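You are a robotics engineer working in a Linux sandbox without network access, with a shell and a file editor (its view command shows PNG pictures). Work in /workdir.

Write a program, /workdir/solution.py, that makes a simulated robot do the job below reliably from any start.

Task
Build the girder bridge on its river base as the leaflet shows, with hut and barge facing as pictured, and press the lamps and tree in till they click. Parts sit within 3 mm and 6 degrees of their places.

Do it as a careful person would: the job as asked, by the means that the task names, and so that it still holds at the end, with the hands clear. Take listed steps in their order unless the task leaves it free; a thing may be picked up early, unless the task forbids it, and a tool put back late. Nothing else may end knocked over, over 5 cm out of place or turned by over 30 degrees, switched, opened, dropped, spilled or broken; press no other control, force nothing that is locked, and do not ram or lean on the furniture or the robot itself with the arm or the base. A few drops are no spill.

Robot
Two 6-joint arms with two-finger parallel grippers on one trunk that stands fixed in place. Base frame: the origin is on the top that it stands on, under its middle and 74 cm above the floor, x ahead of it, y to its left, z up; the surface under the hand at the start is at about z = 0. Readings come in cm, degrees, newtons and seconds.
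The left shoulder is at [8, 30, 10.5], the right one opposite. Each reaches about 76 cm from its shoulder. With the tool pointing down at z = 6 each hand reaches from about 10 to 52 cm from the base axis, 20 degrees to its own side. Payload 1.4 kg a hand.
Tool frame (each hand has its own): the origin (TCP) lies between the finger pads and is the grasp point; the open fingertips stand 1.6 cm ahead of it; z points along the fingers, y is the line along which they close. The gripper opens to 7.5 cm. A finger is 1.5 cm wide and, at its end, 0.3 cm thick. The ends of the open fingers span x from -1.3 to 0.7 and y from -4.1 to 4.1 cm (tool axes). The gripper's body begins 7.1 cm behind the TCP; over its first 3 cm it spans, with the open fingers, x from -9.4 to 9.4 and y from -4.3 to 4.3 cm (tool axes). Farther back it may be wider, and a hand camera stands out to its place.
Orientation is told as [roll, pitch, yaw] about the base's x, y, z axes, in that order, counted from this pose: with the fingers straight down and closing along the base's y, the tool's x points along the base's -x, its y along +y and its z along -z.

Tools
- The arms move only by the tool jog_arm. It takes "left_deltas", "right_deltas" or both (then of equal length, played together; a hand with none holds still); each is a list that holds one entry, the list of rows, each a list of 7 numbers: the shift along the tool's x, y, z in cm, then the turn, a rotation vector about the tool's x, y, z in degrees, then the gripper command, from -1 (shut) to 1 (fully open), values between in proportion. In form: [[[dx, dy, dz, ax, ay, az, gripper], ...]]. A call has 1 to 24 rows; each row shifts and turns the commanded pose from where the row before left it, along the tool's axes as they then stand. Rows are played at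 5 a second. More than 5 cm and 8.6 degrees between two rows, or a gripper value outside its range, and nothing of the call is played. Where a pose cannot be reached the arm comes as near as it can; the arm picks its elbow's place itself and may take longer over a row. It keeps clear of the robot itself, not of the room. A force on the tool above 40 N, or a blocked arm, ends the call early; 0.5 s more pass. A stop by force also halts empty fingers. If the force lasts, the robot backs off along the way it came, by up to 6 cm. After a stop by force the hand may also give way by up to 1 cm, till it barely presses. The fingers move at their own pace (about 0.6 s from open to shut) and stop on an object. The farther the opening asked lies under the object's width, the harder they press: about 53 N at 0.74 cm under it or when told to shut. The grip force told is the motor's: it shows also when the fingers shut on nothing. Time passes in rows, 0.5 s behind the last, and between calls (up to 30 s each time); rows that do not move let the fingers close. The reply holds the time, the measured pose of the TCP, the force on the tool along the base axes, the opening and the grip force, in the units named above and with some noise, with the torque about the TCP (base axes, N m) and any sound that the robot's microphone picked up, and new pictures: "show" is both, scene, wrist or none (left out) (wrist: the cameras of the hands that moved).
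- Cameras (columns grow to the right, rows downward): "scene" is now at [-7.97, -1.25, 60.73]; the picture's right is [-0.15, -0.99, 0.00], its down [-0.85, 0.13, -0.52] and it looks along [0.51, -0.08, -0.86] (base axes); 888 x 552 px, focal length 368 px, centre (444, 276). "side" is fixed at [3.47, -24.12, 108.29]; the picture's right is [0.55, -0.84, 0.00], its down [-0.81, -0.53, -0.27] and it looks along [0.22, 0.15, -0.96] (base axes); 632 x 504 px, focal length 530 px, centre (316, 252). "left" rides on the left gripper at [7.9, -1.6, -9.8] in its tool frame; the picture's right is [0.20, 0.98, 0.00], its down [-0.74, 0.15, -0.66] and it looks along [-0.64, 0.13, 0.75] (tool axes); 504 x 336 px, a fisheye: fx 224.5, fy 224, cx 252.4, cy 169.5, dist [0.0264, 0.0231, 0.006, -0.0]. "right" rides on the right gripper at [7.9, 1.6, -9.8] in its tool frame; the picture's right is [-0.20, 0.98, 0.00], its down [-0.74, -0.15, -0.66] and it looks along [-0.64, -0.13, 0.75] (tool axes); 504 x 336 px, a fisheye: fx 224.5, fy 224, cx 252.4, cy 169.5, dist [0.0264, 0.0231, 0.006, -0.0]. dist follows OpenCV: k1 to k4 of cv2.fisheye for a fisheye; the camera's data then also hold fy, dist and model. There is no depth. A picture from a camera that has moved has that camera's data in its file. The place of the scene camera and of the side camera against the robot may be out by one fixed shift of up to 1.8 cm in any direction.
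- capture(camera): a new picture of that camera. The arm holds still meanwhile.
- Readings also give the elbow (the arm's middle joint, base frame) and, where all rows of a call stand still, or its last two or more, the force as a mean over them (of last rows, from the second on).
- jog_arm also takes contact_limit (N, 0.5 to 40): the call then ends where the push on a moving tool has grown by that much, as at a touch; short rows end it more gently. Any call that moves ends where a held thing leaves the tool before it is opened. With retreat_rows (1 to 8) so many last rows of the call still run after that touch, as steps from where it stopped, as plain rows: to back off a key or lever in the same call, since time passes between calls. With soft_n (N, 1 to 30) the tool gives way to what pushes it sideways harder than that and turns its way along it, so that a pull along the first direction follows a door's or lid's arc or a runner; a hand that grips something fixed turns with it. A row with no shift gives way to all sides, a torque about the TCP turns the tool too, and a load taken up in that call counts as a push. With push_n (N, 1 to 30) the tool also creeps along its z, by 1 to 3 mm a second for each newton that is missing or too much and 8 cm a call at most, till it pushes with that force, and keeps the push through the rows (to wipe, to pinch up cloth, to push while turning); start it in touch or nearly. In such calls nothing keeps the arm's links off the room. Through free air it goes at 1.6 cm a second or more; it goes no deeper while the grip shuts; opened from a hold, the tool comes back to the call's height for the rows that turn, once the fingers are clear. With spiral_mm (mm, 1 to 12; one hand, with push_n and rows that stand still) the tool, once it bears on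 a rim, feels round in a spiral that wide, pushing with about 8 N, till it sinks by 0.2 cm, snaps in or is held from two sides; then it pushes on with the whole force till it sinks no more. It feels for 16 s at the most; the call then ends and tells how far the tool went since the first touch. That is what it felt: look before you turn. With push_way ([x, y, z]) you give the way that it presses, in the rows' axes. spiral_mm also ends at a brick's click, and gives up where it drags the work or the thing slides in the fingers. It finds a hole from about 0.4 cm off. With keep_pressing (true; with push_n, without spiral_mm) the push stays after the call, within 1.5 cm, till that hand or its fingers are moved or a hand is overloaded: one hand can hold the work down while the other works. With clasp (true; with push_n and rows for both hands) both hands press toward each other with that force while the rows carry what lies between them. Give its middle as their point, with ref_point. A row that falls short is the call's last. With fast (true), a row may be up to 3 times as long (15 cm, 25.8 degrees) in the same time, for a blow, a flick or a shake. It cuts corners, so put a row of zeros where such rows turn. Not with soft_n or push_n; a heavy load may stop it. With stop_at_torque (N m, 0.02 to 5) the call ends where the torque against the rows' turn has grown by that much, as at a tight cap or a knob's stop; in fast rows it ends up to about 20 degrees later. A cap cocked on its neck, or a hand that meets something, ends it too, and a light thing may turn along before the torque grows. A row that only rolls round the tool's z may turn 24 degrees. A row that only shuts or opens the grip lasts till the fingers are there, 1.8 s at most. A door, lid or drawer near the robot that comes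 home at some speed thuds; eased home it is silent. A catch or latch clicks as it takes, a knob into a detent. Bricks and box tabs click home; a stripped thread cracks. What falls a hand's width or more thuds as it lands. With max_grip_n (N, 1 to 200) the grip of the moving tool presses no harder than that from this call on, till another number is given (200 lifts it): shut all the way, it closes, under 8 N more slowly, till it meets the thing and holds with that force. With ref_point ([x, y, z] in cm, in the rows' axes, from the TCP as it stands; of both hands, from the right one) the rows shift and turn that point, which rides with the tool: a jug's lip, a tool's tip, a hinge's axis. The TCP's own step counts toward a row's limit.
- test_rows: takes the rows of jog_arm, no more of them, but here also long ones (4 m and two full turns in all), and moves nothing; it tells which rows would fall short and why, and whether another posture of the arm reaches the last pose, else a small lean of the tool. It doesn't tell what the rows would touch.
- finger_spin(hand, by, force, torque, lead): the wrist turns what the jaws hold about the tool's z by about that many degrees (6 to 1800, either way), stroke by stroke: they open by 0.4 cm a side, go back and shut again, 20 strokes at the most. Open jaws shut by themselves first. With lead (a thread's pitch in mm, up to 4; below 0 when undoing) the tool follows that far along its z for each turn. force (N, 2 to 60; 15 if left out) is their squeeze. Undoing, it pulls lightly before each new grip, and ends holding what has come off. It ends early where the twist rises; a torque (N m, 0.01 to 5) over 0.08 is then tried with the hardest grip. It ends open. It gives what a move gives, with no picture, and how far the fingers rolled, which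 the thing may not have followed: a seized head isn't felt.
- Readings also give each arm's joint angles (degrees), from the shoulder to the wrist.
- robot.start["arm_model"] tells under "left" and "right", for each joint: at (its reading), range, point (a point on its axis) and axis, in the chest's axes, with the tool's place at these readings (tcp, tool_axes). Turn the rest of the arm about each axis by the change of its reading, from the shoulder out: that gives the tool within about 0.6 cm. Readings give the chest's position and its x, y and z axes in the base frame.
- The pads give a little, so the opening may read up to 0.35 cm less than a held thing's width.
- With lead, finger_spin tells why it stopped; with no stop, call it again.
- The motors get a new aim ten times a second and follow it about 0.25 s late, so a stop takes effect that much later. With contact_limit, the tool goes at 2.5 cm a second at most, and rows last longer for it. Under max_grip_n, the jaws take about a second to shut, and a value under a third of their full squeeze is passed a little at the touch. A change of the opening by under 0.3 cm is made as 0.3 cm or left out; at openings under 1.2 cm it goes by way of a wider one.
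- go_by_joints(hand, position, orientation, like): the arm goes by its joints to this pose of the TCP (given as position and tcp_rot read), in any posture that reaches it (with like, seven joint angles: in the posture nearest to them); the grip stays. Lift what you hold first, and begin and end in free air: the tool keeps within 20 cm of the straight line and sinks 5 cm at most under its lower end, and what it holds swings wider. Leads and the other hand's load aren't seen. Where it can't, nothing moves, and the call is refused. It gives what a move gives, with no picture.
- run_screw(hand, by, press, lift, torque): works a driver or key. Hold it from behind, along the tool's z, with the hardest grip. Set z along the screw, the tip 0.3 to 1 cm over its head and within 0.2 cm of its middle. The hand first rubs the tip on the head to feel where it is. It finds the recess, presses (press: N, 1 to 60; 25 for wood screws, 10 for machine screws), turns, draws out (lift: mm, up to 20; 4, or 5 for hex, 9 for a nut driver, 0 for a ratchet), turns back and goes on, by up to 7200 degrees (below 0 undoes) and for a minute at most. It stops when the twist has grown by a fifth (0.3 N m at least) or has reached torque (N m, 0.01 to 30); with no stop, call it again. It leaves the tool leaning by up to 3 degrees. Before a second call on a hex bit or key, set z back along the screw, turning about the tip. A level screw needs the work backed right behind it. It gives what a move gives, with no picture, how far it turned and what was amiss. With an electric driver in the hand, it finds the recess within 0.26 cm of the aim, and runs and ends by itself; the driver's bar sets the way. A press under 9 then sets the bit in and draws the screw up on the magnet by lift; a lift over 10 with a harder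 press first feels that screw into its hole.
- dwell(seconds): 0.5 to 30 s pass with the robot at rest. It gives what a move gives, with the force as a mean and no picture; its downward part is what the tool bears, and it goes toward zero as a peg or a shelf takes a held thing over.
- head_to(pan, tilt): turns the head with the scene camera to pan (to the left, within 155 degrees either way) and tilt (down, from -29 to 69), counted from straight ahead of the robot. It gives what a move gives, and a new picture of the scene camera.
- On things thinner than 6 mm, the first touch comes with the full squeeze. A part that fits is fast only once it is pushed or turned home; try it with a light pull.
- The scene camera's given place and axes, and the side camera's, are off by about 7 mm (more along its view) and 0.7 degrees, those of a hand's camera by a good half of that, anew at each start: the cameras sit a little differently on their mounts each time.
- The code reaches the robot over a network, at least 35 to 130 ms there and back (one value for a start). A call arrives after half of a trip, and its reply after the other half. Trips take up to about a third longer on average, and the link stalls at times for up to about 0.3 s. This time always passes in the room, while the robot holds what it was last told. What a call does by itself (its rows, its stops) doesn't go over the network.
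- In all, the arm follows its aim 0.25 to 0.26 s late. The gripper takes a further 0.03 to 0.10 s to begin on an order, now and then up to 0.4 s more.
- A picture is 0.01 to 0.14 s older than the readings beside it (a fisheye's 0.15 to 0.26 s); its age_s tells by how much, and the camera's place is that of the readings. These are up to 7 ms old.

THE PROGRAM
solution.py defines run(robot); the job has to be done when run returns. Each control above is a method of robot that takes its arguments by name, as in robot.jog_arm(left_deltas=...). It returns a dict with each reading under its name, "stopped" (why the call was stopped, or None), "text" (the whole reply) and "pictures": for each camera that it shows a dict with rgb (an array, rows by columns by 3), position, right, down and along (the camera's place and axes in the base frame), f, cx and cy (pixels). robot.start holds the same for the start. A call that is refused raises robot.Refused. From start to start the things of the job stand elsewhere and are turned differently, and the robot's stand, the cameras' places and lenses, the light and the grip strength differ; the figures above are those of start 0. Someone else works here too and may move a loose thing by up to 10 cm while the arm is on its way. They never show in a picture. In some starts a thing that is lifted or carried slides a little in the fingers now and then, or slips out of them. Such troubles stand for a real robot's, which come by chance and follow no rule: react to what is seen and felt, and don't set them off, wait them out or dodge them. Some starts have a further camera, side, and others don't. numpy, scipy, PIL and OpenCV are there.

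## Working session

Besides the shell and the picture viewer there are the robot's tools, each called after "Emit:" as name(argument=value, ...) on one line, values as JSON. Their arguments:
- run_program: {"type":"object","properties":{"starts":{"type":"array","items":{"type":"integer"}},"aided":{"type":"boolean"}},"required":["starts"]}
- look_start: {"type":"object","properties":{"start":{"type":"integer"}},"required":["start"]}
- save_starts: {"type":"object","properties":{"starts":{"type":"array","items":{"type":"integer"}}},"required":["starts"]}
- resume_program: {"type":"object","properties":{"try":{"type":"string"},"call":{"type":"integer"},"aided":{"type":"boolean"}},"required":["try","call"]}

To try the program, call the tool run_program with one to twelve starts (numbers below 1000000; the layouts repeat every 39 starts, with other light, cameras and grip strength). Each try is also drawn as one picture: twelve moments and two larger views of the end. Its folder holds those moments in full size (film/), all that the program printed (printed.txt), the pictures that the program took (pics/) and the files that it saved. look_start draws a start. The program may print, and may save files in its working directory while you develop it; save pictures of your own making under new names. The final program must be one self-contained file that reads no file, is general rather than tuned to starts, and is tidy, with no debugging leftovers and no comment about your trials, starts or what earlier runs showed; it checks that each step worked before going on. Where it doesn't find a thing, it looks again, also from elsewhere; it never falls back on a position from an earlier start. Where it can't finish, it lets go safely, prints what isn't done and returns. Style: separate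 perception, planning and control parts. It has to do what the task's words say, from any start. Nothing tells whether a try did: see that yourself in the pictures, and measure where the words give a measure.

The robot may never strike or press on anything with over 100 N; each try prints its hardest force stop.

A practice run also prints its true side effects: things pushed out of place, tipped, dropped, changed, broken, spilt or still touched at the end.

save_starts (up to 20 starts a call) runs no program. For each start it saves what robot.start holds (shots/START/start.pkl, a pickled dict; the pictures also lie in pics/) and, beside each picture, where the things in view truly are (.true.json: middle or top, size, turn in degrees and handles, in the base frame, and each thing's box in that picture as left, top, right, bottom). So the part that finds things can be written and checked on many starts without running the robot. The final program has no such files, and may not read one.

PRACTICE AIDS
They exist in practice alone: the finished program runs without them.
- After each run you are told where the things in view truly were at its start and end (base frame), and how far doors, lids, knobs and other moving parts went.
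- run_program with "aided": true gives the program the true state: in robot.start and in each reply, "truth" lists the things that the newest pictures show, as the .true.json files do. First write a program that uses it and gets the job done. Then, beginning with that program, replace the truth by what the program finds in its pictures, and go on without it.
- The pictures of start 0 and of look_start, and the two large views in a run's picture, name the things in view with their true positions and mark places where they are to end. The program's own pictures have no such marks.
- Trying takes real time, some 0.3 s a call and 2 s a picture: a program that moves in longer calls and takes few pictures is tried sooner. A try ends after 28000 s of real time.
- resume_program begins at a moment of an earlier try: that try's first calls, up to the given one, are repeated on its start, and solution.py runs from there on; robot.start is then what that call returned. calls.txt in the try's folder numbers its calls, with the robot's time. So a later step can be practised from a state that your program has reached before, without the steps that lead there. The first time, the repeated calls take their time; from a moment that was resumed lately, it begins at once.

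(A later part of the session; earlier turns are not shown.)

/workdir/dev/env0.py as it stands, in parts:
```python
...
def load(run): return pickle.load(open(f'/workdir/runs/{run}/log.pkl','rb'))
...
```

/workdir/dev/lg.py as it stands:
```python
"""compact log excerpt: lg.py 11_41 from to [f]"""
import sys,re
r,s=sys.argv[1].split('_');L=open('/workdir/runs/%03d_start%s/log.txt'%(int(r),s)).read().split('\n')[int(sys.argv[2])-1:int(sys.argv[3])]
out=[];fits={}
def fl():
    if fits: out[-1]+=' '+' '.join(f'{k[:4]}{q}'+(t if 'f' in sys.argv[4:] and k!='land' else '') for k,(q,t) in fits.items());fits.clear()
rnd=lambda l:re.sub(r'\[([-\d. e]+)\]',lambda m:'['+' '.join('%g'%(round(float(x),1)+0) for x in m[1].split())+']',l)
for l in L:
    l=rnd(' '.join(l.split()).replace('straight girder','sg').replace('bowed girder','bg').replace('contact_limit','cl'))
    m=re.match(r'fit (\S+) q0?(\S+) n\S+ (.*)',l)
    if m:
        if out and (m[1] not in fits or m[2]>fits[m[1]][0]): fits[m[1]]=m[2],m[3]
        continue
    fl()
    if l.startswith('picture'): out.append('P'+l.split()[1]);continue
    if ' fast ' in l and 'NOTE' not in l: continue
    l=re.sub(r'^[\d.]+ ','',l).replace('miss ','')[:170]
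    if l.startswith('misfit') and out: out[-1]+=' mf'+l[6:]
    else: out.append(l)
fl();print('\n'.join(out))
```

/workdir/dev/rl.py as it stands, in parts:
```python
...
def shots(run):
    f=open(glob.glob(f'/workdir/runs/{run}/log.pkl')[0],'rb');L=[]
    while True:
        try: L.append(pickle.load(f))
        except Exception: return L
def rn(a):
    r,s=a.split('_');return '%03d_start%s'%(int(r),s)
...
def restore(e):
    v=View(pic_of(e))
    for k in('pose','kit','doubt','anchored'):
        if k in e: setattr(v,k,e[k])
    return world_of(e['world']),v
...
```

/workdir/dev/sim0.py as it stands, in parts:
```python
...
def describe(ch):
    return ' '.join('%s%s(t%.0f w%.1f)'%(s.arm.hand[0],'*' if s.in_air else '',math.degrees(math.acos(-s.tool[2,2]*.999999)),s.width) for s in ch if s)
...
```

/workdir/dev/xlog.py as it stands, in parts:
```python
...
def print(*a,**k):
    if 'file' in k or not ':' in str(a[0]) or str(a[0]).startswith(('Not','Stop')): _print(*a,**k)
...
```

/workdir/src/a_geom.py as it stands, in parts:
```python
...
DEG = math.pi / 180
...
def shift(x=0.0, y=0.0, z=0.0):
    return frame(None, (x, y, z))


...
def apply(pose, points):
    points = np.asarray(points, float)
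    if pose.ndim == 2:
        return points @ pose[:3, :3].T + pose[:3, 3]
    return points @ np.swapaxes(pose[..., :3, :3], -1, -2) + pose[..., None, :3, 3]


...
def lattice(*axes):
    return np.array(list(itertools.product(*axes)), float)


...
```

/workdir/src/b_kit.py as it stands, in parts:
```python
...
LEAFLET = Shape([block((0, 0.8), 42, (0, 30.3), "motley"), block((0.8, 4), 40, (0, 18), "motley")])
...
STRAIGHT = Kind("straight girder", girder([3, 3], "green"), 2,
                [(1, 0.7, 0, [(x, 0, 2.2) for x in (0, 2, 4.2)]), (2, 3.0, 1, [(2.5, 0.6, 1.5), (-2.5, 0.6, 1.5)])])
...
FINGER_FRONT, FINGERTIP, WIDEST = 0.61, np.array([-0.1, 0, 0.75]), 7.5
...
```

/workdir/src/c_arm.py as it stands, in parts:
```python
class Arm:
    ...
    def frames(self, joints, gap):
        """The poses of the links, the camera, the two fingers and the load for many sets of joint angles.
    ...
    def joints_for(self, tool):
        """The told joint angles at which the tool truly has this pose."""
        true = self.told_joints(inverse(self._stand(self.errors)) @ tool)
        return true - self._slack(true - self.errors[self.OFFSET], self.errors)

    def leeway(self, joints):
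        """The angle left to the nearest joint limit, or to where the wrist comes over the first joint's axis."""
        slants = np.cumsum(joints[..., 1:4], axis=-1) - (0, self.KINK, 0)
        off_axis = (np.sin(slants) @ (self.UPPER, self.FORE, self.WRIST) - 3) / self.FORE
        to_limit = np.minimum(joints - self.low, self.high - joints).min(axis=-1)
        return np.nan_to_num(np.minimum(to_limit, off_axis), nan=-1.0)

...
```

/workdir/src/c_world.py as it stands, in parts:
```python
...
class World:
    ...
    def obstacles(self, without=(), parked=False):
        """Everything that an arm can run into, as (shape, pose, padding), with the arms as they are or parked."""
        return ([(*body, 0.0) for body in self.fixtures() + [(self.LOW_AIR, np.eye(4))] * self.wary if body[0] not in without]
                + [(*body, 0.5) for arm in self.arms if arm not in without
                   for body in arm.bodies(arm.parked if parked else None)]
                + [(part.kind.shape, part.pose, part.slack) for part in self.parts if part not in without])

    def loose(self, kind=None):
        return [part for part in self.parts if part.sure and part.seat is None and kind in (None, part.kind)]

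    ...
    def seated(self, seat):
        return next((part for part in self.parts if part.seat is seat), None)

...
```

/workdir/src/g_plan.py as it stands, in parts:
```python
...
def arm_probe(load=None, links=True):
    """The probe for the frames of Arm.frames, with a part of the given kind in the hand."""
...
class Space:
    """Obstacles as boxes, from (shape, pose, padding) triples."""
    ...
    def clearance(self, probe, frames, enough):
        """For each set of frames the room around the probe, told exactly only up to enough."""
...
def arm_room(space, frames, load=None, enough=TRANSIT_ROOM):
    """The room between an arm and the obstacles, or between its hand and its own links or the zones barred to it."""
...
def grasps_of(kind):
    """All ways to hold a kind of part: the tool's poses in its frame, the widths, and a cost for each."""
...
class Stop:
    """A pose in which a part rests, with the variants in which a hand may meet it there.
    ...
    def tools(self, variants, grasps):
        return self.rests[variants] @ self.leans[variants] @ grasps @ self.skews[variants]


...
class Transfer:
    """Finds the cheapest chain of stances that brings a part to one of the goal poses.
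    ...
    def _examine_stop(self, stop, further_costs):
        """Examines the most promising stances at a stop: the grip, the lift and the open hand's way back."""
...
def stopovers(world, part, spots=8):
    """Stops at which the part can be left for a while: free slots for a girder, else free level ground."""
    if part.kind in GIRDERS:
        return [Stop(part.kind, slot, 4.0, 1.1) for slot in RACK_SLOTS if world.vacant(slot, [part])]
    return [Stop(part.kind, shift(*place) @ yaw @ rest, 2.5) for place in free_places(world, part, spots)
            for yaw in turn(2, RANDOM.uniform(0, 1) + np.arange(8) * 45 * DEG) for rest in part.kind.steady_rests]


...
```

```bash
cd /workdir/dev; cat > t55.py <<'P'
from rl import *
w,v=restore(shots(rn('11_53'))[173]);seat=SN['rear right straight girder'];p=w.loose(STRAIGHT)[0]
print([a.errors[6:12]/DEG for a in w.arms],[(a.stand@a.foot)[:2,3] for a in w.arms],p.centre)
for clear in (0,1):
    if clear: w.parts.remove(w.seated(SN['front right straight girder']))
    t=time.time();T=Transfer(w,p,[Stop(p.kind,seat.pose,spare=.9)],stopovers(w,p),False,True)
    print(T.cost,T.chain and describe(T.chain),time.time()-t)
    g=T.stops[1];print('goal est finite',np.isfinite(g.costs).reshape(-1,2,T.count).sum((0,2)),'examined',g.examined.sum())
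    for _ in range(20): T._examine_stop(g,np.zeros(2*T.count))
    for i in np.argsort(g.costs,axis=None)[:4]:
        l=np.unravel_index(i,g.costs.shape)
        if np.isfinite(g.costs[l]): s=g.stances[l];print('  ',g.costs[l],describe([s]),s.arm.joints_for(s.tool)/DEG,apply(s.grasp,FINGERTIP))
P
python t55.py; grep -n "SETBACK\|PLAN" ../runs/011_start53/log.txt | sed -n 10,24p | cut -c1-70
```

```text
[array([ 0.214,  0.098, -0.358, -1.291,  0.695,  2.044]), array([-0.64 , -0.082,  0.07 , -2.652, -2.915, -2.284])] [array([-35.763,  44.29 ]), array([-35.745, -15.71 ])] [-8.565 35.265  2.437]
inf None 1.3395464420318604
goal est finite [0 0] examined 853
997:PLAN rear left straight girder straight girder [-16.3  35.3   2.5]
1087:PLAN front left straight girder straight girder [-4.8 35.3  2.4] 
1133:  SETBACK a pose is out of reach
1152:PLAN None hut [-13.5  19.8   2.9] t1 3.3 r(t20 w3.7) r(t20 w3.7) 
1191:  SETBACK there is no way to bring the part there
1196:  SETBACK there is no way to bring the part there
1201:  SETBACK there is no way to bring the part there
1206:  SETBACK there is no way to bring the part there
1211:  SETBACK there is no way to bring the part there
1216:PLAN front right straight girder straight girder [ 2.9 35.3  2.4]
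1309:PLAN rear middle bowed girder bowed girder [-12.4  35.3   3. ] t1
1360:PLAN front middle bowed girder bowed girder [-1.  35.3  3. ] t1 7
1455:PLAN barge barge [26.  38.1  1.6] t1 8.9 l(t41 w1.6) l(t40 w1.6) 
1521:PLAN hut hut [-28.9  26.4   2.1] t1 4.4 l(t1 w2.7) l(t0 w2.7) t=1
1592:PLAN left lamp lamp [-16.   25.5   4.7] t0 3.2 r(t10 w1.4) r(t10 Traceback (most recent call last):
  File "/workdir/dev/t55.py", line 5, in <module>
    if clear: w.parts.remove(w.seated(SN['front right straight girder']))
              ~~~~~~~~~~~~~~^^^^^^^^^^^^^^^^^^^^^^^^^^^^^^^^^^^^^^^^^^^^^
ValueError: list.remove(x): x not in list
```

```bash
cd /workdir/dev; cat > t55.py <<'P'
from rl import *
np.set_printoptions(precision=1)
w,v=restore(shots(rn('11_53'))[173]);seat=SN['rear right straight girder'];p=w.loose(STRAIGHT)[0]
g=Stop(p.kind,seat.pose,spare=.9);G,W,C=grasps_of(p.kind)
for a in w.arms:
    sp=Space(w.obstacles([a,p],parked=True));I=lattice(range(len(g.rests)),range(len(G))).astype(int);T=g.tools(I[:,0],G[I[:,1]])
    J=a.joints_for(T);J2=a.joints_for(shift(z=2)@T);lee=np.minimum(a.leeway(J),a.leeway(J2))/DEG;F=a.frames(np.nan_to_num(J),1.6);room=arm_room(sp,F);r0=sp.clearance(arm_probe(),F,2)
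    print(a.hand,(lee>2).sum())
    for i in np.argsort(-np.minimum(lee-2,room*6))[:7]:
        ob=min(w.obstacles([a,p],parked=True),key=lambda o:Space([o]).clearance(arm_probe(),F[[i]],2)[0])
        print('  lee %.1f room %.2f %.2f t%.0f'%(lee[i],room[i],r0[i],np.degrees(np.arccos(-T[i,2,2]))),J[i]/DEG,I[i,0]%5,apply(G[I[i,1]],FINGERTIP),ob[0] is LEAFLET,ob[1][:3,3])
P
python t55.py; python - <<'P'
import pickle
s=pickle.load(open('/workdir/shots/0/start.pkl','rb'));m=s['arm_model']['right'];print([j['range'] for j in (m['joints'] if 'joints' in m else m)])
P
```

```text
left 466
  lee 11.7 room -0.39 -0.39 t84 [ -63.2   59.1   66.4  -19.7  -62.8 -106.3] 3 [-2.5  0.6  1.5] False [  2.8 -11.    8.7]
  lee 2.1 room -0.40 -0.40 t84 [ -65.4   74.7   34.6   -2.4  -64.9 -107.6] 3 [2.5 0.6 1.5] False [  2.8 -11.    8.7]
  lee 17.3 room -0.43 -0.43 t86 [ -63.3   60.3   68.1  -28.9  -63.4 -100.7] 1 [-2.5  0.6  1.5] False [  2.8 -11.    8.7]
  lee 7.3 room -0.43 -0.43 t86 [ -65.5   74.7   38.6  -13.1  -65.6 -101.6] 1 [2.5 0.6 1.5] False [  2.8 -11.    8.7]
  lee 24.1 room -0.45 -0.45 t90 [-63.4  62.4  69.  -39.5 -63.8 -93.9] 0 [-2.5  0.6  1.5] False [2.8 0.  8.7]
  lee 28.5 room -0.45 -0.45 t90 [-64.9  67.5  58.7 -35.3 -45.3  86.6] 0 [-2.5  0.6  1.5] False [  2.8 -11.    8.7]
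  lee 24.6 room -0.45 -0.45 t90 [-63.5  68.3  56.8 -34.  -53.9 -93.4] 0 [2.5 0.6 1.5] False [  2.8 -11.    8.7]
right 369
  lee 2.7 room 0.02 0.02 t11 [-3.6 32.1 67.8 80.3 -7.8 87.8] 2 [0.  0.  2.2] False [  2.8 -11.    8.7]
  lee 3.5 room 0.02 0.02 t11 [-0.8 31.7 68.5 79.6 -7.7 90.6] 1 [2.  0.  2.2] False [  2.8 -11.    8.7]
  lee 4.2 room 0.02 0.02 t11 [ 2.2 31.5 68.8 78.9 -7.6 93.7] 1 [4.2 0.  2.2] False [  2.8 -11.    8.7]
  lee 3.4 room 0.00 0.00 t7 [ 18.1  33.   64.1  79.5   4.2 -70.5] 3 [4.2 0.  2.2] False [  2.8 -11.    8.7]
  lee 4.5 room 0.00 0.00 t7 [ 15.2  31.4  66.7  78.4   3.9 -73.4] 3 [2.  0.  2.2] False [  2.8 -11.    8.7]
  lee 5.3 room 0.00 0.00 t7 [ 12.5  30.2  68.6  77.7   3.6 -76.1] 3 [0.  0.  2.2] False [  2.8 -11.    8.7]
  lee 5.9 room 0.00 0.00 t7 [  9.8  29.2  70.1  77.1   3.3 -78.8] 4 [2.  0.  2.2] False [  2.8 -11.    8.7]Traceback (most recent call last):
  File "<stdin>", line 2, in <module>
TypeError: string indices must be integers, not 'str'
```

```bash
cd /workdir/dev; python lg.py 11_45 236 340 | cut -c1-110 | grep -v "^P.*mf\|^r 0" | head -24; python - <<'P'
from rl import *
L=shots(rn('11_45'))
for i in (36,37,38,40,41,47,48): print(i,(L[i]['world']['arms'][1]['joints']/DEG).round(1))
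s=pickle.load(open('/workdir/shots/0/start.pkl','rb'));m=s['arm_model']['right'];print(str(m)[:420])
P
```

```text
r 1 [3.1 2.5 -0.8] F [-6 -5 -2] gap 5.52
r 2 [0.1 1.1 0.1] F [-2 -2 -2] gap 5.52
r 1 [0.8 2.1 -1] F [-2 -2 -2] gap 5.52
r 1 [-5.3 -2.8 -2.8] F [5 4 0] gap 5.52
r 2 [-3.7 -0.8 -1.8] F [3 3 0] gap 5.52 NOTE right hand out of reach, approached as far as the arm can: row 2 
r 5 [-4.5 -4.3 6.9] F [2 3 10] gap 5.52
r 3 cl [3.6 2.5 -4.8] F [-4 -3 -2] gap 5.52
r 2 [-0.1 1 -0.2] F [-3 -2 -2] gap 5.52
r 1 [-3.1 -1.5 -3] F [4 3 0] gap 5.52
r 1 [-2.8 -1.8 -3.3] F [3 3 0] gap 5.52 NOTE right hand out of reach, approached as far as the arm can: row 1 
r 1 [-2 -0.9 0.3] F [-1 -1 -1] gap 5.52
r 6 [3.8 1.3 7.1] F [-4 -2 6] gap 5.52
r 4 cl [-2.7 0.7 -6.5] F [0 -1 -1] gap 5.52
r 3 [1.6 1.9 -0.2] F [-4 -3 -2] gap 5.52
r 3 [-2.5 -1 -1.8] F [-4 -4 -2] gap 5.52
r 2 [1.5 1.2 -2.7] F [3 2 1] gap 5.52
r 3 [0.9 2.5 0.1] F [-4 -4 -2] gap 5.52
r 7 [-2.1 -2.1 1.2] F [7 6 5] gap 5.52
SETBACK a pose is out of reach
P49 land.60
36 [ 38.   54.1  40.7  86.7   2.8 -49.2]
37 [ 38.   54.6  39.3  86.7   2.8 -49.2]
38 [ 37.9  54.   41.7  86.1   3.3 -49.6]
40 [ 37.7  54.6  39.8  86.5   2.7 -49.7]
41 [ 37.7  54.6  39.7  86.5   2.7 -49.7]
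47 [ 38.1  56.2  35.8  86.2   2.9 -49.2]
48 [ 38.1  55.7  40.1  85.8   3.3 -49.4]
{'at': [0.26, 24.84, 0.0, 72.85, 82.09, 89.8, 0.37], 'range': [[-148.0, 173.0], [-88.0, 118.0], [0.0, 0.0], [2.0, 175.0], [-88.0, 88.0], [2.0, 178.0], [-118.0, 118.0]], 'point': [[6.0, -30.0, -4.09], [8.0, -29.99, 0.0], [8.0, -29.99, 0.0], [19.09, -29.94, 23.96], [44.17, -29.82, 26.63], [48.15, -29.81, 19.25], [44.21, -29.81, 15.7]], 'axis': [[0.0, 0.0, 1.0], [-0.0046, 1.0, 0.0], [0.0, 0.0, 0.0], [-0.0046, 1.0, 0.0],
```

```bash
cd /workdir/dev; python lg.py 11_60 1425 1560 | cut -c1-100 | sed 's/land\S* //;s/ gap.*NOTE/ NOTE/;s/ gap.*//' | head -30; python lg.py 11_49 2560 3175 | grep "PLAN\|SETB\|APPR\|NOTE" | cut -c1-100
```

```text
l 4 [-0.1 0.5 0.2] F [0 -1 -2]
l 2 [-0.1 1.1 -1.9] F [3 -5 0]
P202 tree.44 grou.69 mf [1.3 10.4 10.4] [0.5 1.3 10.4] [0.2 -0.2 0]
l 1 [0.2 -0.9 3.6] F [-3 5 -1]
P203 tree.51 grou.72 mf [2.1 17.2 17.2] [2.1 -1.2 17.2] [0.3 -0.6 0]
l 2 [-2.1 0.8 -4.1] F [3 -5 1]
P204 tree.45 grou.66 mf [1.3 7.2 7.2] [-0.8 1.3 7.2] [0 0.3 0]
l 2 [0 -0.3 2.4] F [-4 7 -1]
P205 tree.48 grou.74 mf [1.1 15.8 15.8] [-0.1 -1.1 15.8] [-0.1 -0.1 0]
l 7 [-0.2 -0.9 1.6] F [0 0 4]
P206 tree.40 grou.65 mf [1.5 1.1 1.2] [0.5 -1.5 1.2] [0.1 -0.6 0]
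l 0 push_n push_way F [-3 7 14]
l 0 push_n push_way F [-5 11 21]
l 0 push_n push_way F [-6 16 28]
l 0 F [-7 17 30]
l 3 [0.5 -1.1 -0.8] F [-7 17 25]
l 3 [0.7 -1.2 -4.7] F [-6 15 20] NOTE heard: pop
l 3 [0 -0.4 -4.2] F [-5 14 15]
l 2 [0.4 0 -2.5] F [-4 12 11]
l 2 [0.4 0.1 -2.1] F [-5 11 9]
l 3 [0.2 -6.3 0.6] F [0 2 7]
P207 tree.32
SETBACK the tree is not clearly seen in the hand
l 12 cl [-3.3 7.6 -15.7] F [-3 5 -1]
l 0 F [-3 4 -1]
P208 tree.42
PLAN tree tree [-4.6 -16.4 9.4] t5 6.9 held l(t52 w3.0) t=1347
P209 tree.41
l 2 [0.3 -1.1 1.7] F [-3 9 0]
l 2 [-0.7 0.3 -1.7] F [2 -7 0]
SETBACK the lamp is not clearly seen in the hand
PLAN right lamp lamp [-4.9 -11.4 10.5] t1 6.8 held l(t20 w1.4) t=1891
SETBACK the lamp is not clearly seen in the hand
PLAN right lamp lamp [-4.9 -11.2 10.1] t0 10.9 held l(t20 w1.4) t=1912
SETBACK the lamp is not clearly seen in the hand
PLAN right lamp lamp [-4.9 -11.1 10.3] t0 15.0 held l(t20 w1.4) t=1932
SETBACK the lamp is not clearly seen in the hand
PLAN right lamp lamp [-4.8 -11.4 10.5] t0 19.1 held l(t20 w1.4) t=1944
SETBACK the lamp is not clearly seen in the hand
PLAN right lamp lamp [-4.9 -11.2 10.3] t1 23.3 held l(t20 w1.4) t=1958
SETBACK the lamp is not clearly seen in the hand
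APPRAISE 1 lam -> lamp [-30.4 -11 0.6] t92 trust 0.63 lead 2.34
SETBACK there is no way to bring the part there
SETBACK there is no way to bring the part there
SETBACK there is no way to bring the part there
```

```bash
cd /workdir; wc -l src/*.py; cat src/j_hand.py
```

```text
   254 src/a_geom.py
   267 src/b_kit.py
   158 src/c_arm.py
    79 src/c_world.py
   217 src/d_view.py
   152 src/e_track.py
   250 src/f_find.py
   541 src/g_plan.py
   141 src/h_rig.py
   124 src/i_survey.py
   148 src/j_hand.py
   126 src/k_build.py
  2457 total
class Handler:
    """Takes parts up and puts them down, and checks each move in the picture of the hand's camera."""

    DITHER = [(0, 0), (0, 0), (0.16, 0.16), (-0.16, -0.16), (0.16, -0.16), (-0.16, 0.16)]

    def __init__(self, rig):
        self.rig, self.world = rig, rig.world

    def take(self, part, stance, giving=None):
        """Grips a part and lifts it, or, with the stance of a giving arm, takes it over in the air."""
        rig, arm = self.rig, stance.arm
        if not giving:
            rig.make_way(arm)
        rig.travel(arm, arm.joints_for(shift(*stance.away) @ stance.tool), stance.gap)
        above = arm.tool
        try:
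            self.close_on(part, stance)
            if not giving:
                self.lift(arm, headroom(self.world, arm, shift(z=part.kind.lift) @ arm.tool))
        except Setback:
            arm.load = None
            if not giving:
                part.question()
            rig.grip(arm, stance.gap)
            rig.slide(arm, above)
            raise
        if giving:
            self.let_go(giving)
            rig.park(giving.arm)
        refit_held(self.world, arm, rig.look(arm))

    def close_on(self, part, stance):
        rig, arm = self.rig, stance.arm

        def measured_tool(slide, spin):
            if not refit_resting(self.world, part, rig.look(arm), slide, spin) and not stance.in_air:
                raise Setback(f"the {part.kind.name} is not where it was")
            return part.kind.nearest_twin(part.pose, stance.rest) @ stance.reach

        tool = measured_tool(0.45, 5)
        rig.reach(arm, shift(*0.8 * stance.away) @ tool, tool, tolerance=0.3)
        tool = measured_tool(0.2, 2)
        rig.reach(arm, tool, tolerance=0.17)
        rig.grip(arm, 0)
        if not -0.45 < arm.gap - stance.width < 0.3:
            raise Setback(f"the fingers have not closed well on the {part.kind.name}")
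        miss = untwist(inverse(tool) @ arm.tool) * (1, 0, 1, 0, 1, 0)
        arm.load, arm.hold, part.clarity = part, inverse(stance.grasp @ twist(miss)), 0.62

    def lift(self, arm, tool):
        if self.rig.slide(arm, shift(z=1) @ arm.tool, tool, pace=0.5, contact_limit=15):
            raise Setback(f"the {arm.load.kind.name} does not come up")

    def carry(self, stance, rise):
        """Brings the load to where it is to be left, or so far above. Gives the pose in which it is to be left."""
        rig, arm = self.rig, stance.arm
        wanted = stance.tool @ inverse(stance.grasp)

        def require_planned_grasp():
            slid = stance.grasp @ arm.hold
            tip = apply(stance.grasp, FINGERTIP)
            if distance(apply(slid, tip), tip) > 0.55 or angle_between(slid, np.eye(4)) > 8 * DEG:
                raise Setback(f"the {arm.load.kind.name} has slid in the fingers")

        require_planned_grasp()
        rig.make_way(arm)
        tool = shift(z=rise) @ wanted @ inverse(arm.hold)
        rig.travel(arm, arm.joints_for(headroom(self.world, arm, tool) if rise else tool))
        if not refit_held(self.world, arm, rig.look(arm)) and not stance.in_air:
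            raise Setback(f"the {arm.load.kind.name} is not clearly seen in the hand")
        require_planned_grasp()
        return wanted

    def put(self, stance, seat=None):
        """Leaves the load on the ground, in a slot or in its seat."""
        rig, arm = self.rig, stance.arm
        part = arm.load
        wanted = self.carry(stance, part.kind.lift)
        above = arm.tool
        try:
            if seat or part.kind in GIRDERS:
                self.insert(arm, wanted, seat)
            else:
                tool = wanted @ inverse(arm.hold)
                rig.slide(arm, shift(z=0.8) @ tool, still=0)
                rig.slide(arm, shift(z=-0.15) @ tool, pace=0.25)
        except Setback:
            if arm.gap > 0.12:
                self.lift(arm, above)
            raise
        part.pose, part.clarity = stance.rest, 0.0
        self.let_go(stance)

    def let_go(self, stance):
        stance.arm.load = None
        self.rig.grip(stance.arm, stance.gap)
        self.rig.slide(stance.arm, shift(*stance.away) @ stance.arm.tool, pace=0.7)

    def release(self, arm):
        """Lowers the load by feel on to free ground, however it lies in the fingers, and lets it go."""
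        rig, part, tools = self.rig, arm.load, plan_release(self.world, arm)
        if tools is None:
            raise Setback(f"there is no room to put the {part.kind.name} down")
        rig.make_way(arm)
        rig.travel(arm, arm.joints_for(tools[0]))
        rig.slide(arm, tools[1], pace=0.3, contact_limit=9)
        arm.load, part.pose = None, part.kind.settled(part.pose)
        part.question()
        rig.grip(arm, WIDEST)
        rig.slide(arm, tools[0])

    def insert(self, arm, wanted, seat):
        """Lines the load up over its socket and pushes it home. If it lands on the rim, it is lifted to try again."""
        rig, part, kind = self.rig, arm.load, arm.load.kind

        def measure(bent=False):
            view = rig.look(arm, bent)
            if not refit_held(self.world, arm, view):
                raise Setback(f"the {kind.name} is not clearly seen in the hand")
            target = seat_offset(self.world, seat, wanted, view) @ wanted
            return kind.nearest_twin(target, part.pose) if kind.round else target

        def tool_at(height, aside=(0, 0)):
            return shift(*aside, height) @ target @ inverse(arm.hold)

        target, hover, rig.clicked = wanted, kind.lift - 0.8, False
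        rig.slide(arm, tool_at(hover + 0.4), still=0)
        for aside in self.DITHER:
            for _ in range(4):
                rig.slide(arm, tool_at(hover, aside), pace=0.4)
                target = measure()
                if misfit(kind, part.pose, shift(*aside) @ target)[0] < 0.11:
                    break
            for depth in (0.15, 0.3, 0.4):
                rig.slide(arm, tool_at(-depth, aside), pace=0.25)
                if kind.round and rig.clicked:
                    return rig.ease(arm)
                target, aside = measure(True), (0, 0)
                beside, lowest, highest = misfit(kind, part.pose, target)
                if lowest > 0.5:
                    break
                if kind.round:
                    if rig.press(arm):
                        return None
                elif beside < 0.25 and highest < 0.28:
                    return highest > 0.1 and rig.slide(arm, shift(z=-0.2) @ arm.tool, pace=0.15, still=0)
            self.lift(arm, shift(z=hover + depth) @ arm.tool)
        raise Setback(f"the {kind.name} does not go in")
```

```bash
cd /workdir; cat src/h_rig.py src/e_track.py
```

```text
# ======================================================================================================
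# Control
# ======================================================================================================

class Setback(Exception):
    """A step has not gone as planned, so the builder has to look and plan again."""


def told_tool(reply, hand):
    roll, pitch, yaw = np.array(reply[f"{hand}_tcp_rot"]) * DEG
    return shift(*reply[f"{hand}_position"]) @ turn(2, yaw) @ turn(1, pitch) @ turn(0, roll) @ turn(1, math.pi)


class Rig:
    """Moves the robot, and keeps the world's arms in step with its readings."""

    def __init__(self, robot):
        self.robot = robot
        self.world = World([Arm(hand, inverse(told_tool(robot.start, hand)) @ View(robot.start["pictures"][hand]).pose)
                            for hand in HANDS])
        self.openings, self.clicked = dict.fromkeys(self.world.arms, WIDEST), False
        self.read(robot.start)

    def read(self, reply):
        self.reply = self.listen(reply)
        for arm in self.world.arms:
            arm.joints, arm.gap = arm.told_joints(told_tool(reply, arm.hand)), reply[f"{arm.hand}_finger_gap"]
            if arm.load:
                arm.load.pose = arm.tool @ arm.hold

    def listen(self, reply):
        self.clicked |= bool(re.search("heard:.*(snap|click)", reply.get("text", "")))
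        return reply

    def force(self, arm):
        """The force on the tool, in the kit's axes."""
        force = self.reply.get(f"{arm.hand}_mean force", self.reply[f"{arm.hand}_ft_force"])
        return arm.stand[:3, :3] @ force

    def play(self, arm, joints=(), still=0, **options):
        """Passes through the joint angles, one row each, and rests for some rows. Tells why it stopped, if it did."""
        poses = arm.told_tool(np.vstack([arm.joints, *joints]))
        steps = [untwist(step) for step in inverse(poses[:-1]) @ poses[1:]] + [np.zeros(6)] * still
        rows = [[*step[:3].tolist(), *(step[3:] / DEG).tolist(), 2 * float(self.openings[arm]) / WIDEST - 1]
                for step in steps]
        for start in range(0, len(rows), 24):
            try:
                self.read(self.robot.jog_arm(**{f"{arm.hand}_deltas": [rows[start:start + 24]]}, **options))
            except self.robot.Refused as refusal:
                raise Setback(str(refusal)) from refusal
            if arm.load and arm.gap < 0.12:
                raise Setback(f"the {arm.load.kind.name} has left the fingers")
            trouble = self.reply["stopped"] or ("out of reach" if "out of reach" in self.reply["text"] else None)
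            if trouble:
                return trouble
        return None

    def grip(self, arm, opening):
        if abs(opening - self.openings[arm]) > 0.05:
            self.openings[arm] = opening
            self.play(arm, still=2)

    def slide(self, arm, *tools, pace=1.0, still=2, **options):
        """Takes the tool through some poses on straight lines, at so many cm a row."""
        poses = [arm.tool]
        for tool in tools:
            start, step = poses[-1], untwist(inverse(poses[-1]) @ tool)
            rows = math.ceil(max(np.linalg.norm(step[:3]) / pace, np.linalg.norm(step[3:]) / (4 * DEG), 1))
            poses += [start @ twist(step * row / rows) for row in range(1, rows + 1)]
        joints = arm.joints_for(np.array(poses))
        joints = joints[1:] + arm.joints - joints[0]
        if arm.leeway(joints).min() < -3 * DEG:
            raise Setback("a pose is out of reach")
        return self.play(arm, np.clip(joints, arm.low, arm.high), still, **options)

    def reach(self, arm, *tools, tolerance):
        """Slides, and then makes up for what the soft joints have left of the way."""
        for way in (tools, tools[-1:], tools[-1:]):
            if distance(arm.tool[:3, 3], tools[-1][:3, 3]) > tolerance:
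                stopped = self.slide(arm, *way, pace=0.8)
                if stopped:
                    raise Setback(stopped)

    def press(self, arm):
        """Presses the load straight down, harder and harder. Tells whether it clicked."""
        for newtons in (15, 22, 30):
            if not self.clicked:
                self.play(arm, still=12, push_n=newtons, push_way=(-arm.tool[2, :3]).tolist())
        self.ease(arm)
        return self.clicked

    def ease(self, arm):
        """Takes back a downward push."""
        self.play(arm, still=3)
        for _ in range(5):
            if self.force(arm)[2] > 5:
                self.slide(arm, shift(z=0.025 * self.force(arm)[2]) @ arm.tool, pace=0.25, still=3)

    def travel(self, arm, goal, opening=None):
        """Takes the arm to some joint angles on a free way. An empty hand arrives with the given opening."""
        if opening and opening < arm.gap and not arm.load:
            self.grip(arm, opening)
        path = Way(self.world, arm, goal).find() if arm.leeway(goal) > 0 else None
        if path is None:
            raise Setback("there is no free way")
        self.follow(arm, path)
        if opening and not arm.load:
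            self.grip(arm, opening)

    def follow(self, arm, path):
        for number, joints in enumerate(path, 1):
            poses = arm.told_tool(np.linspace(arm.joints, joints, 12))
            effort = max(joint_distance(arm.joints, joints) / 6, angle_between(poses[1:], poses[:-1]).max() / DEG)
            rows = int(effort + 2 * effort ** 0.5 + 1)
            shares = (1 - np.cos(np.linspace(0, math.pi, rows + 1)[1:, None])) / 2
            stopped = self.play(arm, arm.joints + shares * (joints - arm.joints), 2 * (number == len(path)), fast=True)
            if stopped:
                raise Setback(stopped)

    def unfold(self, arm):
        """Draws the hand up and in, and parks the arm. That needs no knowledge of the room."""
        self.follow(arm, [np.array([arm.joints[0], *TUCKED[0], 0]), arm.parked])

    def park(self, arm):
        if joint_distance(arm.joints, arm.parked) > 3:
            self.travel(arm, arm.parked)

    def make_way(self, arm):
        for other in self.world.arms:
            if other is not arm:
                self.park(other)

    def gaze(self, pan, tilt=57):
        self.read(self.robot.head_to(pan=float(pan), tilt=tilt))
        return scene_view(self.world, self.reply["pictures"]["scene"])

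    def look(self, arm, bent=False):
        reply = self.listen(self.robot.capture(camera=arm.hand))
        return wrist_view(self.world, arm, reply["pictures"][arm.hand], bent)


LANDMARKS = Group([(shape, np.eye(4)) for shape in (BASE, RACKS, BOARD)])

SEEN = 0.35


def carried(doubt, pose, into):
    """A covariance given in the axes of one pose, in the axes of another."""
    carry = adjoint(inverse(into) @ pose)
    return carry @ doubt @ carry.T


def blur_levels(view, doubt, pose, radius):
    """The scales, coarse to fine, at which edges must be sought for a body whose pose has this covariance."""
    reach = math.sqrt(np.trace(doubt[:3, :3]) + radius ** 2 * np.trace(doubt[3:, 3:]) / 3)
    pixels = reach / np.linalg.norm(pose[:3, 3] - view.eye) * view.focal[0]
    return (5, 3, 1.7, 1, 1) if pixels > 11 else (3, 1.7, 1, 1) if pixels > 6 else (1.7, 1, 1)


def fit_landmarks(world, view):
    """Fits base, racks and board; the result is the identity if the view's pose is right. None if they don't show."""
    sights = [(view, world.bodies([shape for shape, _ in LANDMARKS.members]))]
    rough = math.sqrt(np.trace(view.doubt[3:, 3:]) + np.trace(view.doubt[:3, :3]) / 600) * view.focal[0] > 3.5
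    fits = [Fit(LANDMARKS, np.eye(4), carried(2 * view.doubt, view.pose, np.eye(4)), sights,
                (5, 3, 1.7, 1, 1) if rough else (2, 1, 1), most=520) for _ in range(3 if rough else 1)]
    best = max(fits, key=lambda fit: fit.quality)
    return best if best.quality > 0.42 and best.support > 120 else None


def scene_view(world, picture):
    """The view for a picture of the head's camera, or None. The first one that shows the kit places the robot."""
    view, first = View(picture), world.head is None
    told = view.pose
    if first:
        kit = find_kit(view)
        if kit is None:
            return None
        world.place_robot(inverse(kit))
    view.pose, view.doubt = (world.stand @ told, doubt_of(1.4, 0.9)) if first else (world.head @ told, doubt_of(0.3, 0.4))
    fit = fit_landmarks(world, view)
    if fit:
        view.pose, view.doubt = inverse(fit.pose) @ view.pose, doubt_of(0.1, 0.15)
        world.head = view.pose @ inverse(told)
        if first:
            yaw = turn(2, untwist(world.head)[5])
            world.place_robot(shift(*(view.eye - apply(yaw, told[:3, 3]))[:2]) @ yaw)
    return None if world.head is None else view


def wrist_view(world, arm, picture, bent=False):
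    """The view for a picture of a hand's camera. Unless a push bends the arm, it improves the model of its errors."""
    view = View(picture)
    if not arm.finger_sightings:
        arm.told_mount = inverse(arm.told_tool(arm.joints)) @ view.pose
    arm.joints = arm.told_joints(view.pose @ inverse(arm.told_mount))
    view.pose, view.doubt = arm.tool @ arm.mount, arm.camera_doubt()
    if arm.load:
        arm.load.pose = arm.tool @ arm.hold
    elif len(arm.finger_sightings) < 10:
        fingers = Group([(shape, inverse(arm.tool) @ pose) for shape, pose in arm.bodies() if shape in FINGERS])
        doubt = carried(2 * arm.covariance[Arm.MOUNT, Arm.MOUNT] + doubt_of(0.05, 0.1), view.pose, arm.tool)
        fit = Fit(fingers, arm.tool, doubt, [(view, world.bodies(FINGERS))], (4, 2, 1, 1))
        if fit.quality > 0.5:
            seen = inverse(fit.pose) @ view.pose
            arm.learn_mount(seen, adjoint(seen).T @ fit.information @ adjoint(seen))
            view.pose, view.doubt = arm.tool @ arm.mount, arm.camera_doubt()
    view.doubt = view.doubt + bent * doubt_of(0.12, 0.6)
    fit = fit_landmarks(world, view)
    if fit:
        seen = inverse(fit.pose) @ view.pose
        if not bent:
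            arm.learn_camera(seen, adjoint(seen).T @ fit.information @ adjoint(seen))
        view.pose, view.doubt = arm.tool @ arm.mount, carried(2 * fit.covariance, np.eye(4), seen)
        view.kit, view.anchored = view.pose @ inverse(seen), True
        if arm.load:
            arm.load.pose = arm.tool @ arm.hold
    return view


def refit_resting(world, part, view, slide=0.4, spin=5.0):
    """Measures anew a part that rests near its known pose, or is in the other hand. Tells whether it was seen."""
    guess, holder = view.kit @ part.pose, world.holder(part)
    level = any(abs(guess[2, :3] @ (rest @ twin)[2, :3]) > 0.998 for rest in part.kind.rests
                for twin in part.kind.symmetries)
    rise, tip = (slide, spin) if holder else (0.1, 1.5) if level else (0.2, 3.0)
    doubt = carried(doubt_of((slide, slide, rise), (tip, tip, spin)), shift(*part.centre), guess)
    fit = fit_part(part.kind, guess, doubt + carried(view.doubt, view.pose, guess), view, world.bodies([part]), 2)
    if fit.quality > SEEN:
        part.pose, part.slack = fit.pose, min(part.slack, 0.2)
        if holder:
            holder.hold = inverse(holder.tool) @ fit.pose
    return fit.quality > SEEN


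def fit_part(kind, guess, doubt, view, others, tries=1, most=420):
    if kind.round:
        doubt = doubt * np.outer(*[(1, 1, 1, 1, 1, 0.01)] * 2)
    levels = blur_levels(view, doubt, guess, kind.shape.radius)
    fits = [Fit(kind.shape, guess, doubt, [(view, others)], levels, most=most) for _ in range(tries)]
    return max(fits, key=lambda fit: fit.quality)


def refit_held(world, arm, view):
    """Measures how the part sits in the fingers. Tells whether it was seen.

    It is taken to have slid only if that suits the picture clearly better.
    """
    guess, bodies, best = arm.tool @ arm.hold, world.bodies([arm.load]), None
    for slide, swing, tries, margin in ((0.1, (1, 2, 1), 1, 0), (0.4, (1, 9, 1), 2, 0.06), (1.0, (1, 22, 1), 5, 0.1),
                                        (0.4, (5, 12, 15), 3, 0.12)):
        if best is None or best.quality < arm.load.clarity - margin:
            doubt = carried(doubt_of((slide, 0.05, slide), swing), arm.tool @ shift(*FINGERTIP), guess)
            fit = fit_part(arm.load.kind, guess, doubt, view, bodies, tries)
            best = fit if best is None or fit.quality > best.quality + margin else best
    seen = best.quality > SEEN - 0.03
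    if seen:
        arm.load.pose, arm.load.clarity, arm.hold = best.pose, max(best.quality, 0.5), inverse(arm.tool) @ best.pose
    return seen


def seat_offset(world, seat, pose, view):
    """How what carries a part in this pose, in a seat or else in the rack, lies against the plan in this view."""
    hosts = [world.seated(host) for host in seat.hosts] if seat else []
    members = [(host.kind.shape, host.pose) for host in hosts] or [(BASE if seat else RACKS, np.eye(4))]
    carriers, guess = Group([(shape, inverse(pose) @ place) for shape, place in members]), view.kit @ pose
    doubt = carried(view.doubt, view.pose, guess) + doubt_of((0.08, 0.08, 0.03), (0.2, 0.2, 0.8))
    fit = Fit(carriers, guess, doubt, [(view, world.bodies(hosts or [members[0][0]]))], (1.5, 1, 1))
    return fit.pose @ inverse(pose) if fit.quality > 0.42 and fit.support > 40 else view.kit


def misfit(kind, pose, target):
    """How far a part's foot is beside its place, and how far its lowest and highest corner are above it."""
    foot = kind.shape.points[kind.shape.points[:, 2] < 0.01]
    offsets = apply(kind.nearest_twin(pose, target), foot) - apply(target, foot)
    return np.abs(offsets[:, :2]).max(), offsets[:, 2].min(), offsets[:, 2].max()


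def lies_at(kind, pose, target, tolerance):
    return (distance(apply(pose, kind.shape.centre), apply(target, kind.shape.centre)) < tolerance
            and angle_between(kind.nearest_twin(pose, target), target) < 6 * DEG)


def is_seated(world, part, seat, view):
    """Whether a view shows a part to sit in its seat, and the right way round."""
    kind, target = part.kind, seat_offset(world, seat, seat.pose, view) @ seat.pose
    fit = fit_part(kind, target, doubt_of(0.2, 2.5), view, world.bodies([part]), 2)
    if fit.quality < SEEN or not lies_at(kind, fit.pose, target, 0.28):
        return False
    if len(kind.symmetries) > 1:
        return True
    patch = Patch.around(world, view, apply(target, kind.shape.centre), [part])
    right, wrong = (Sighting(patch, kind, pose, 0.4).score for pose in (fit.pose, target @ turn(2, math.pi)))
    return wrong < (0.85 if kind is HUT else 1) * right
```

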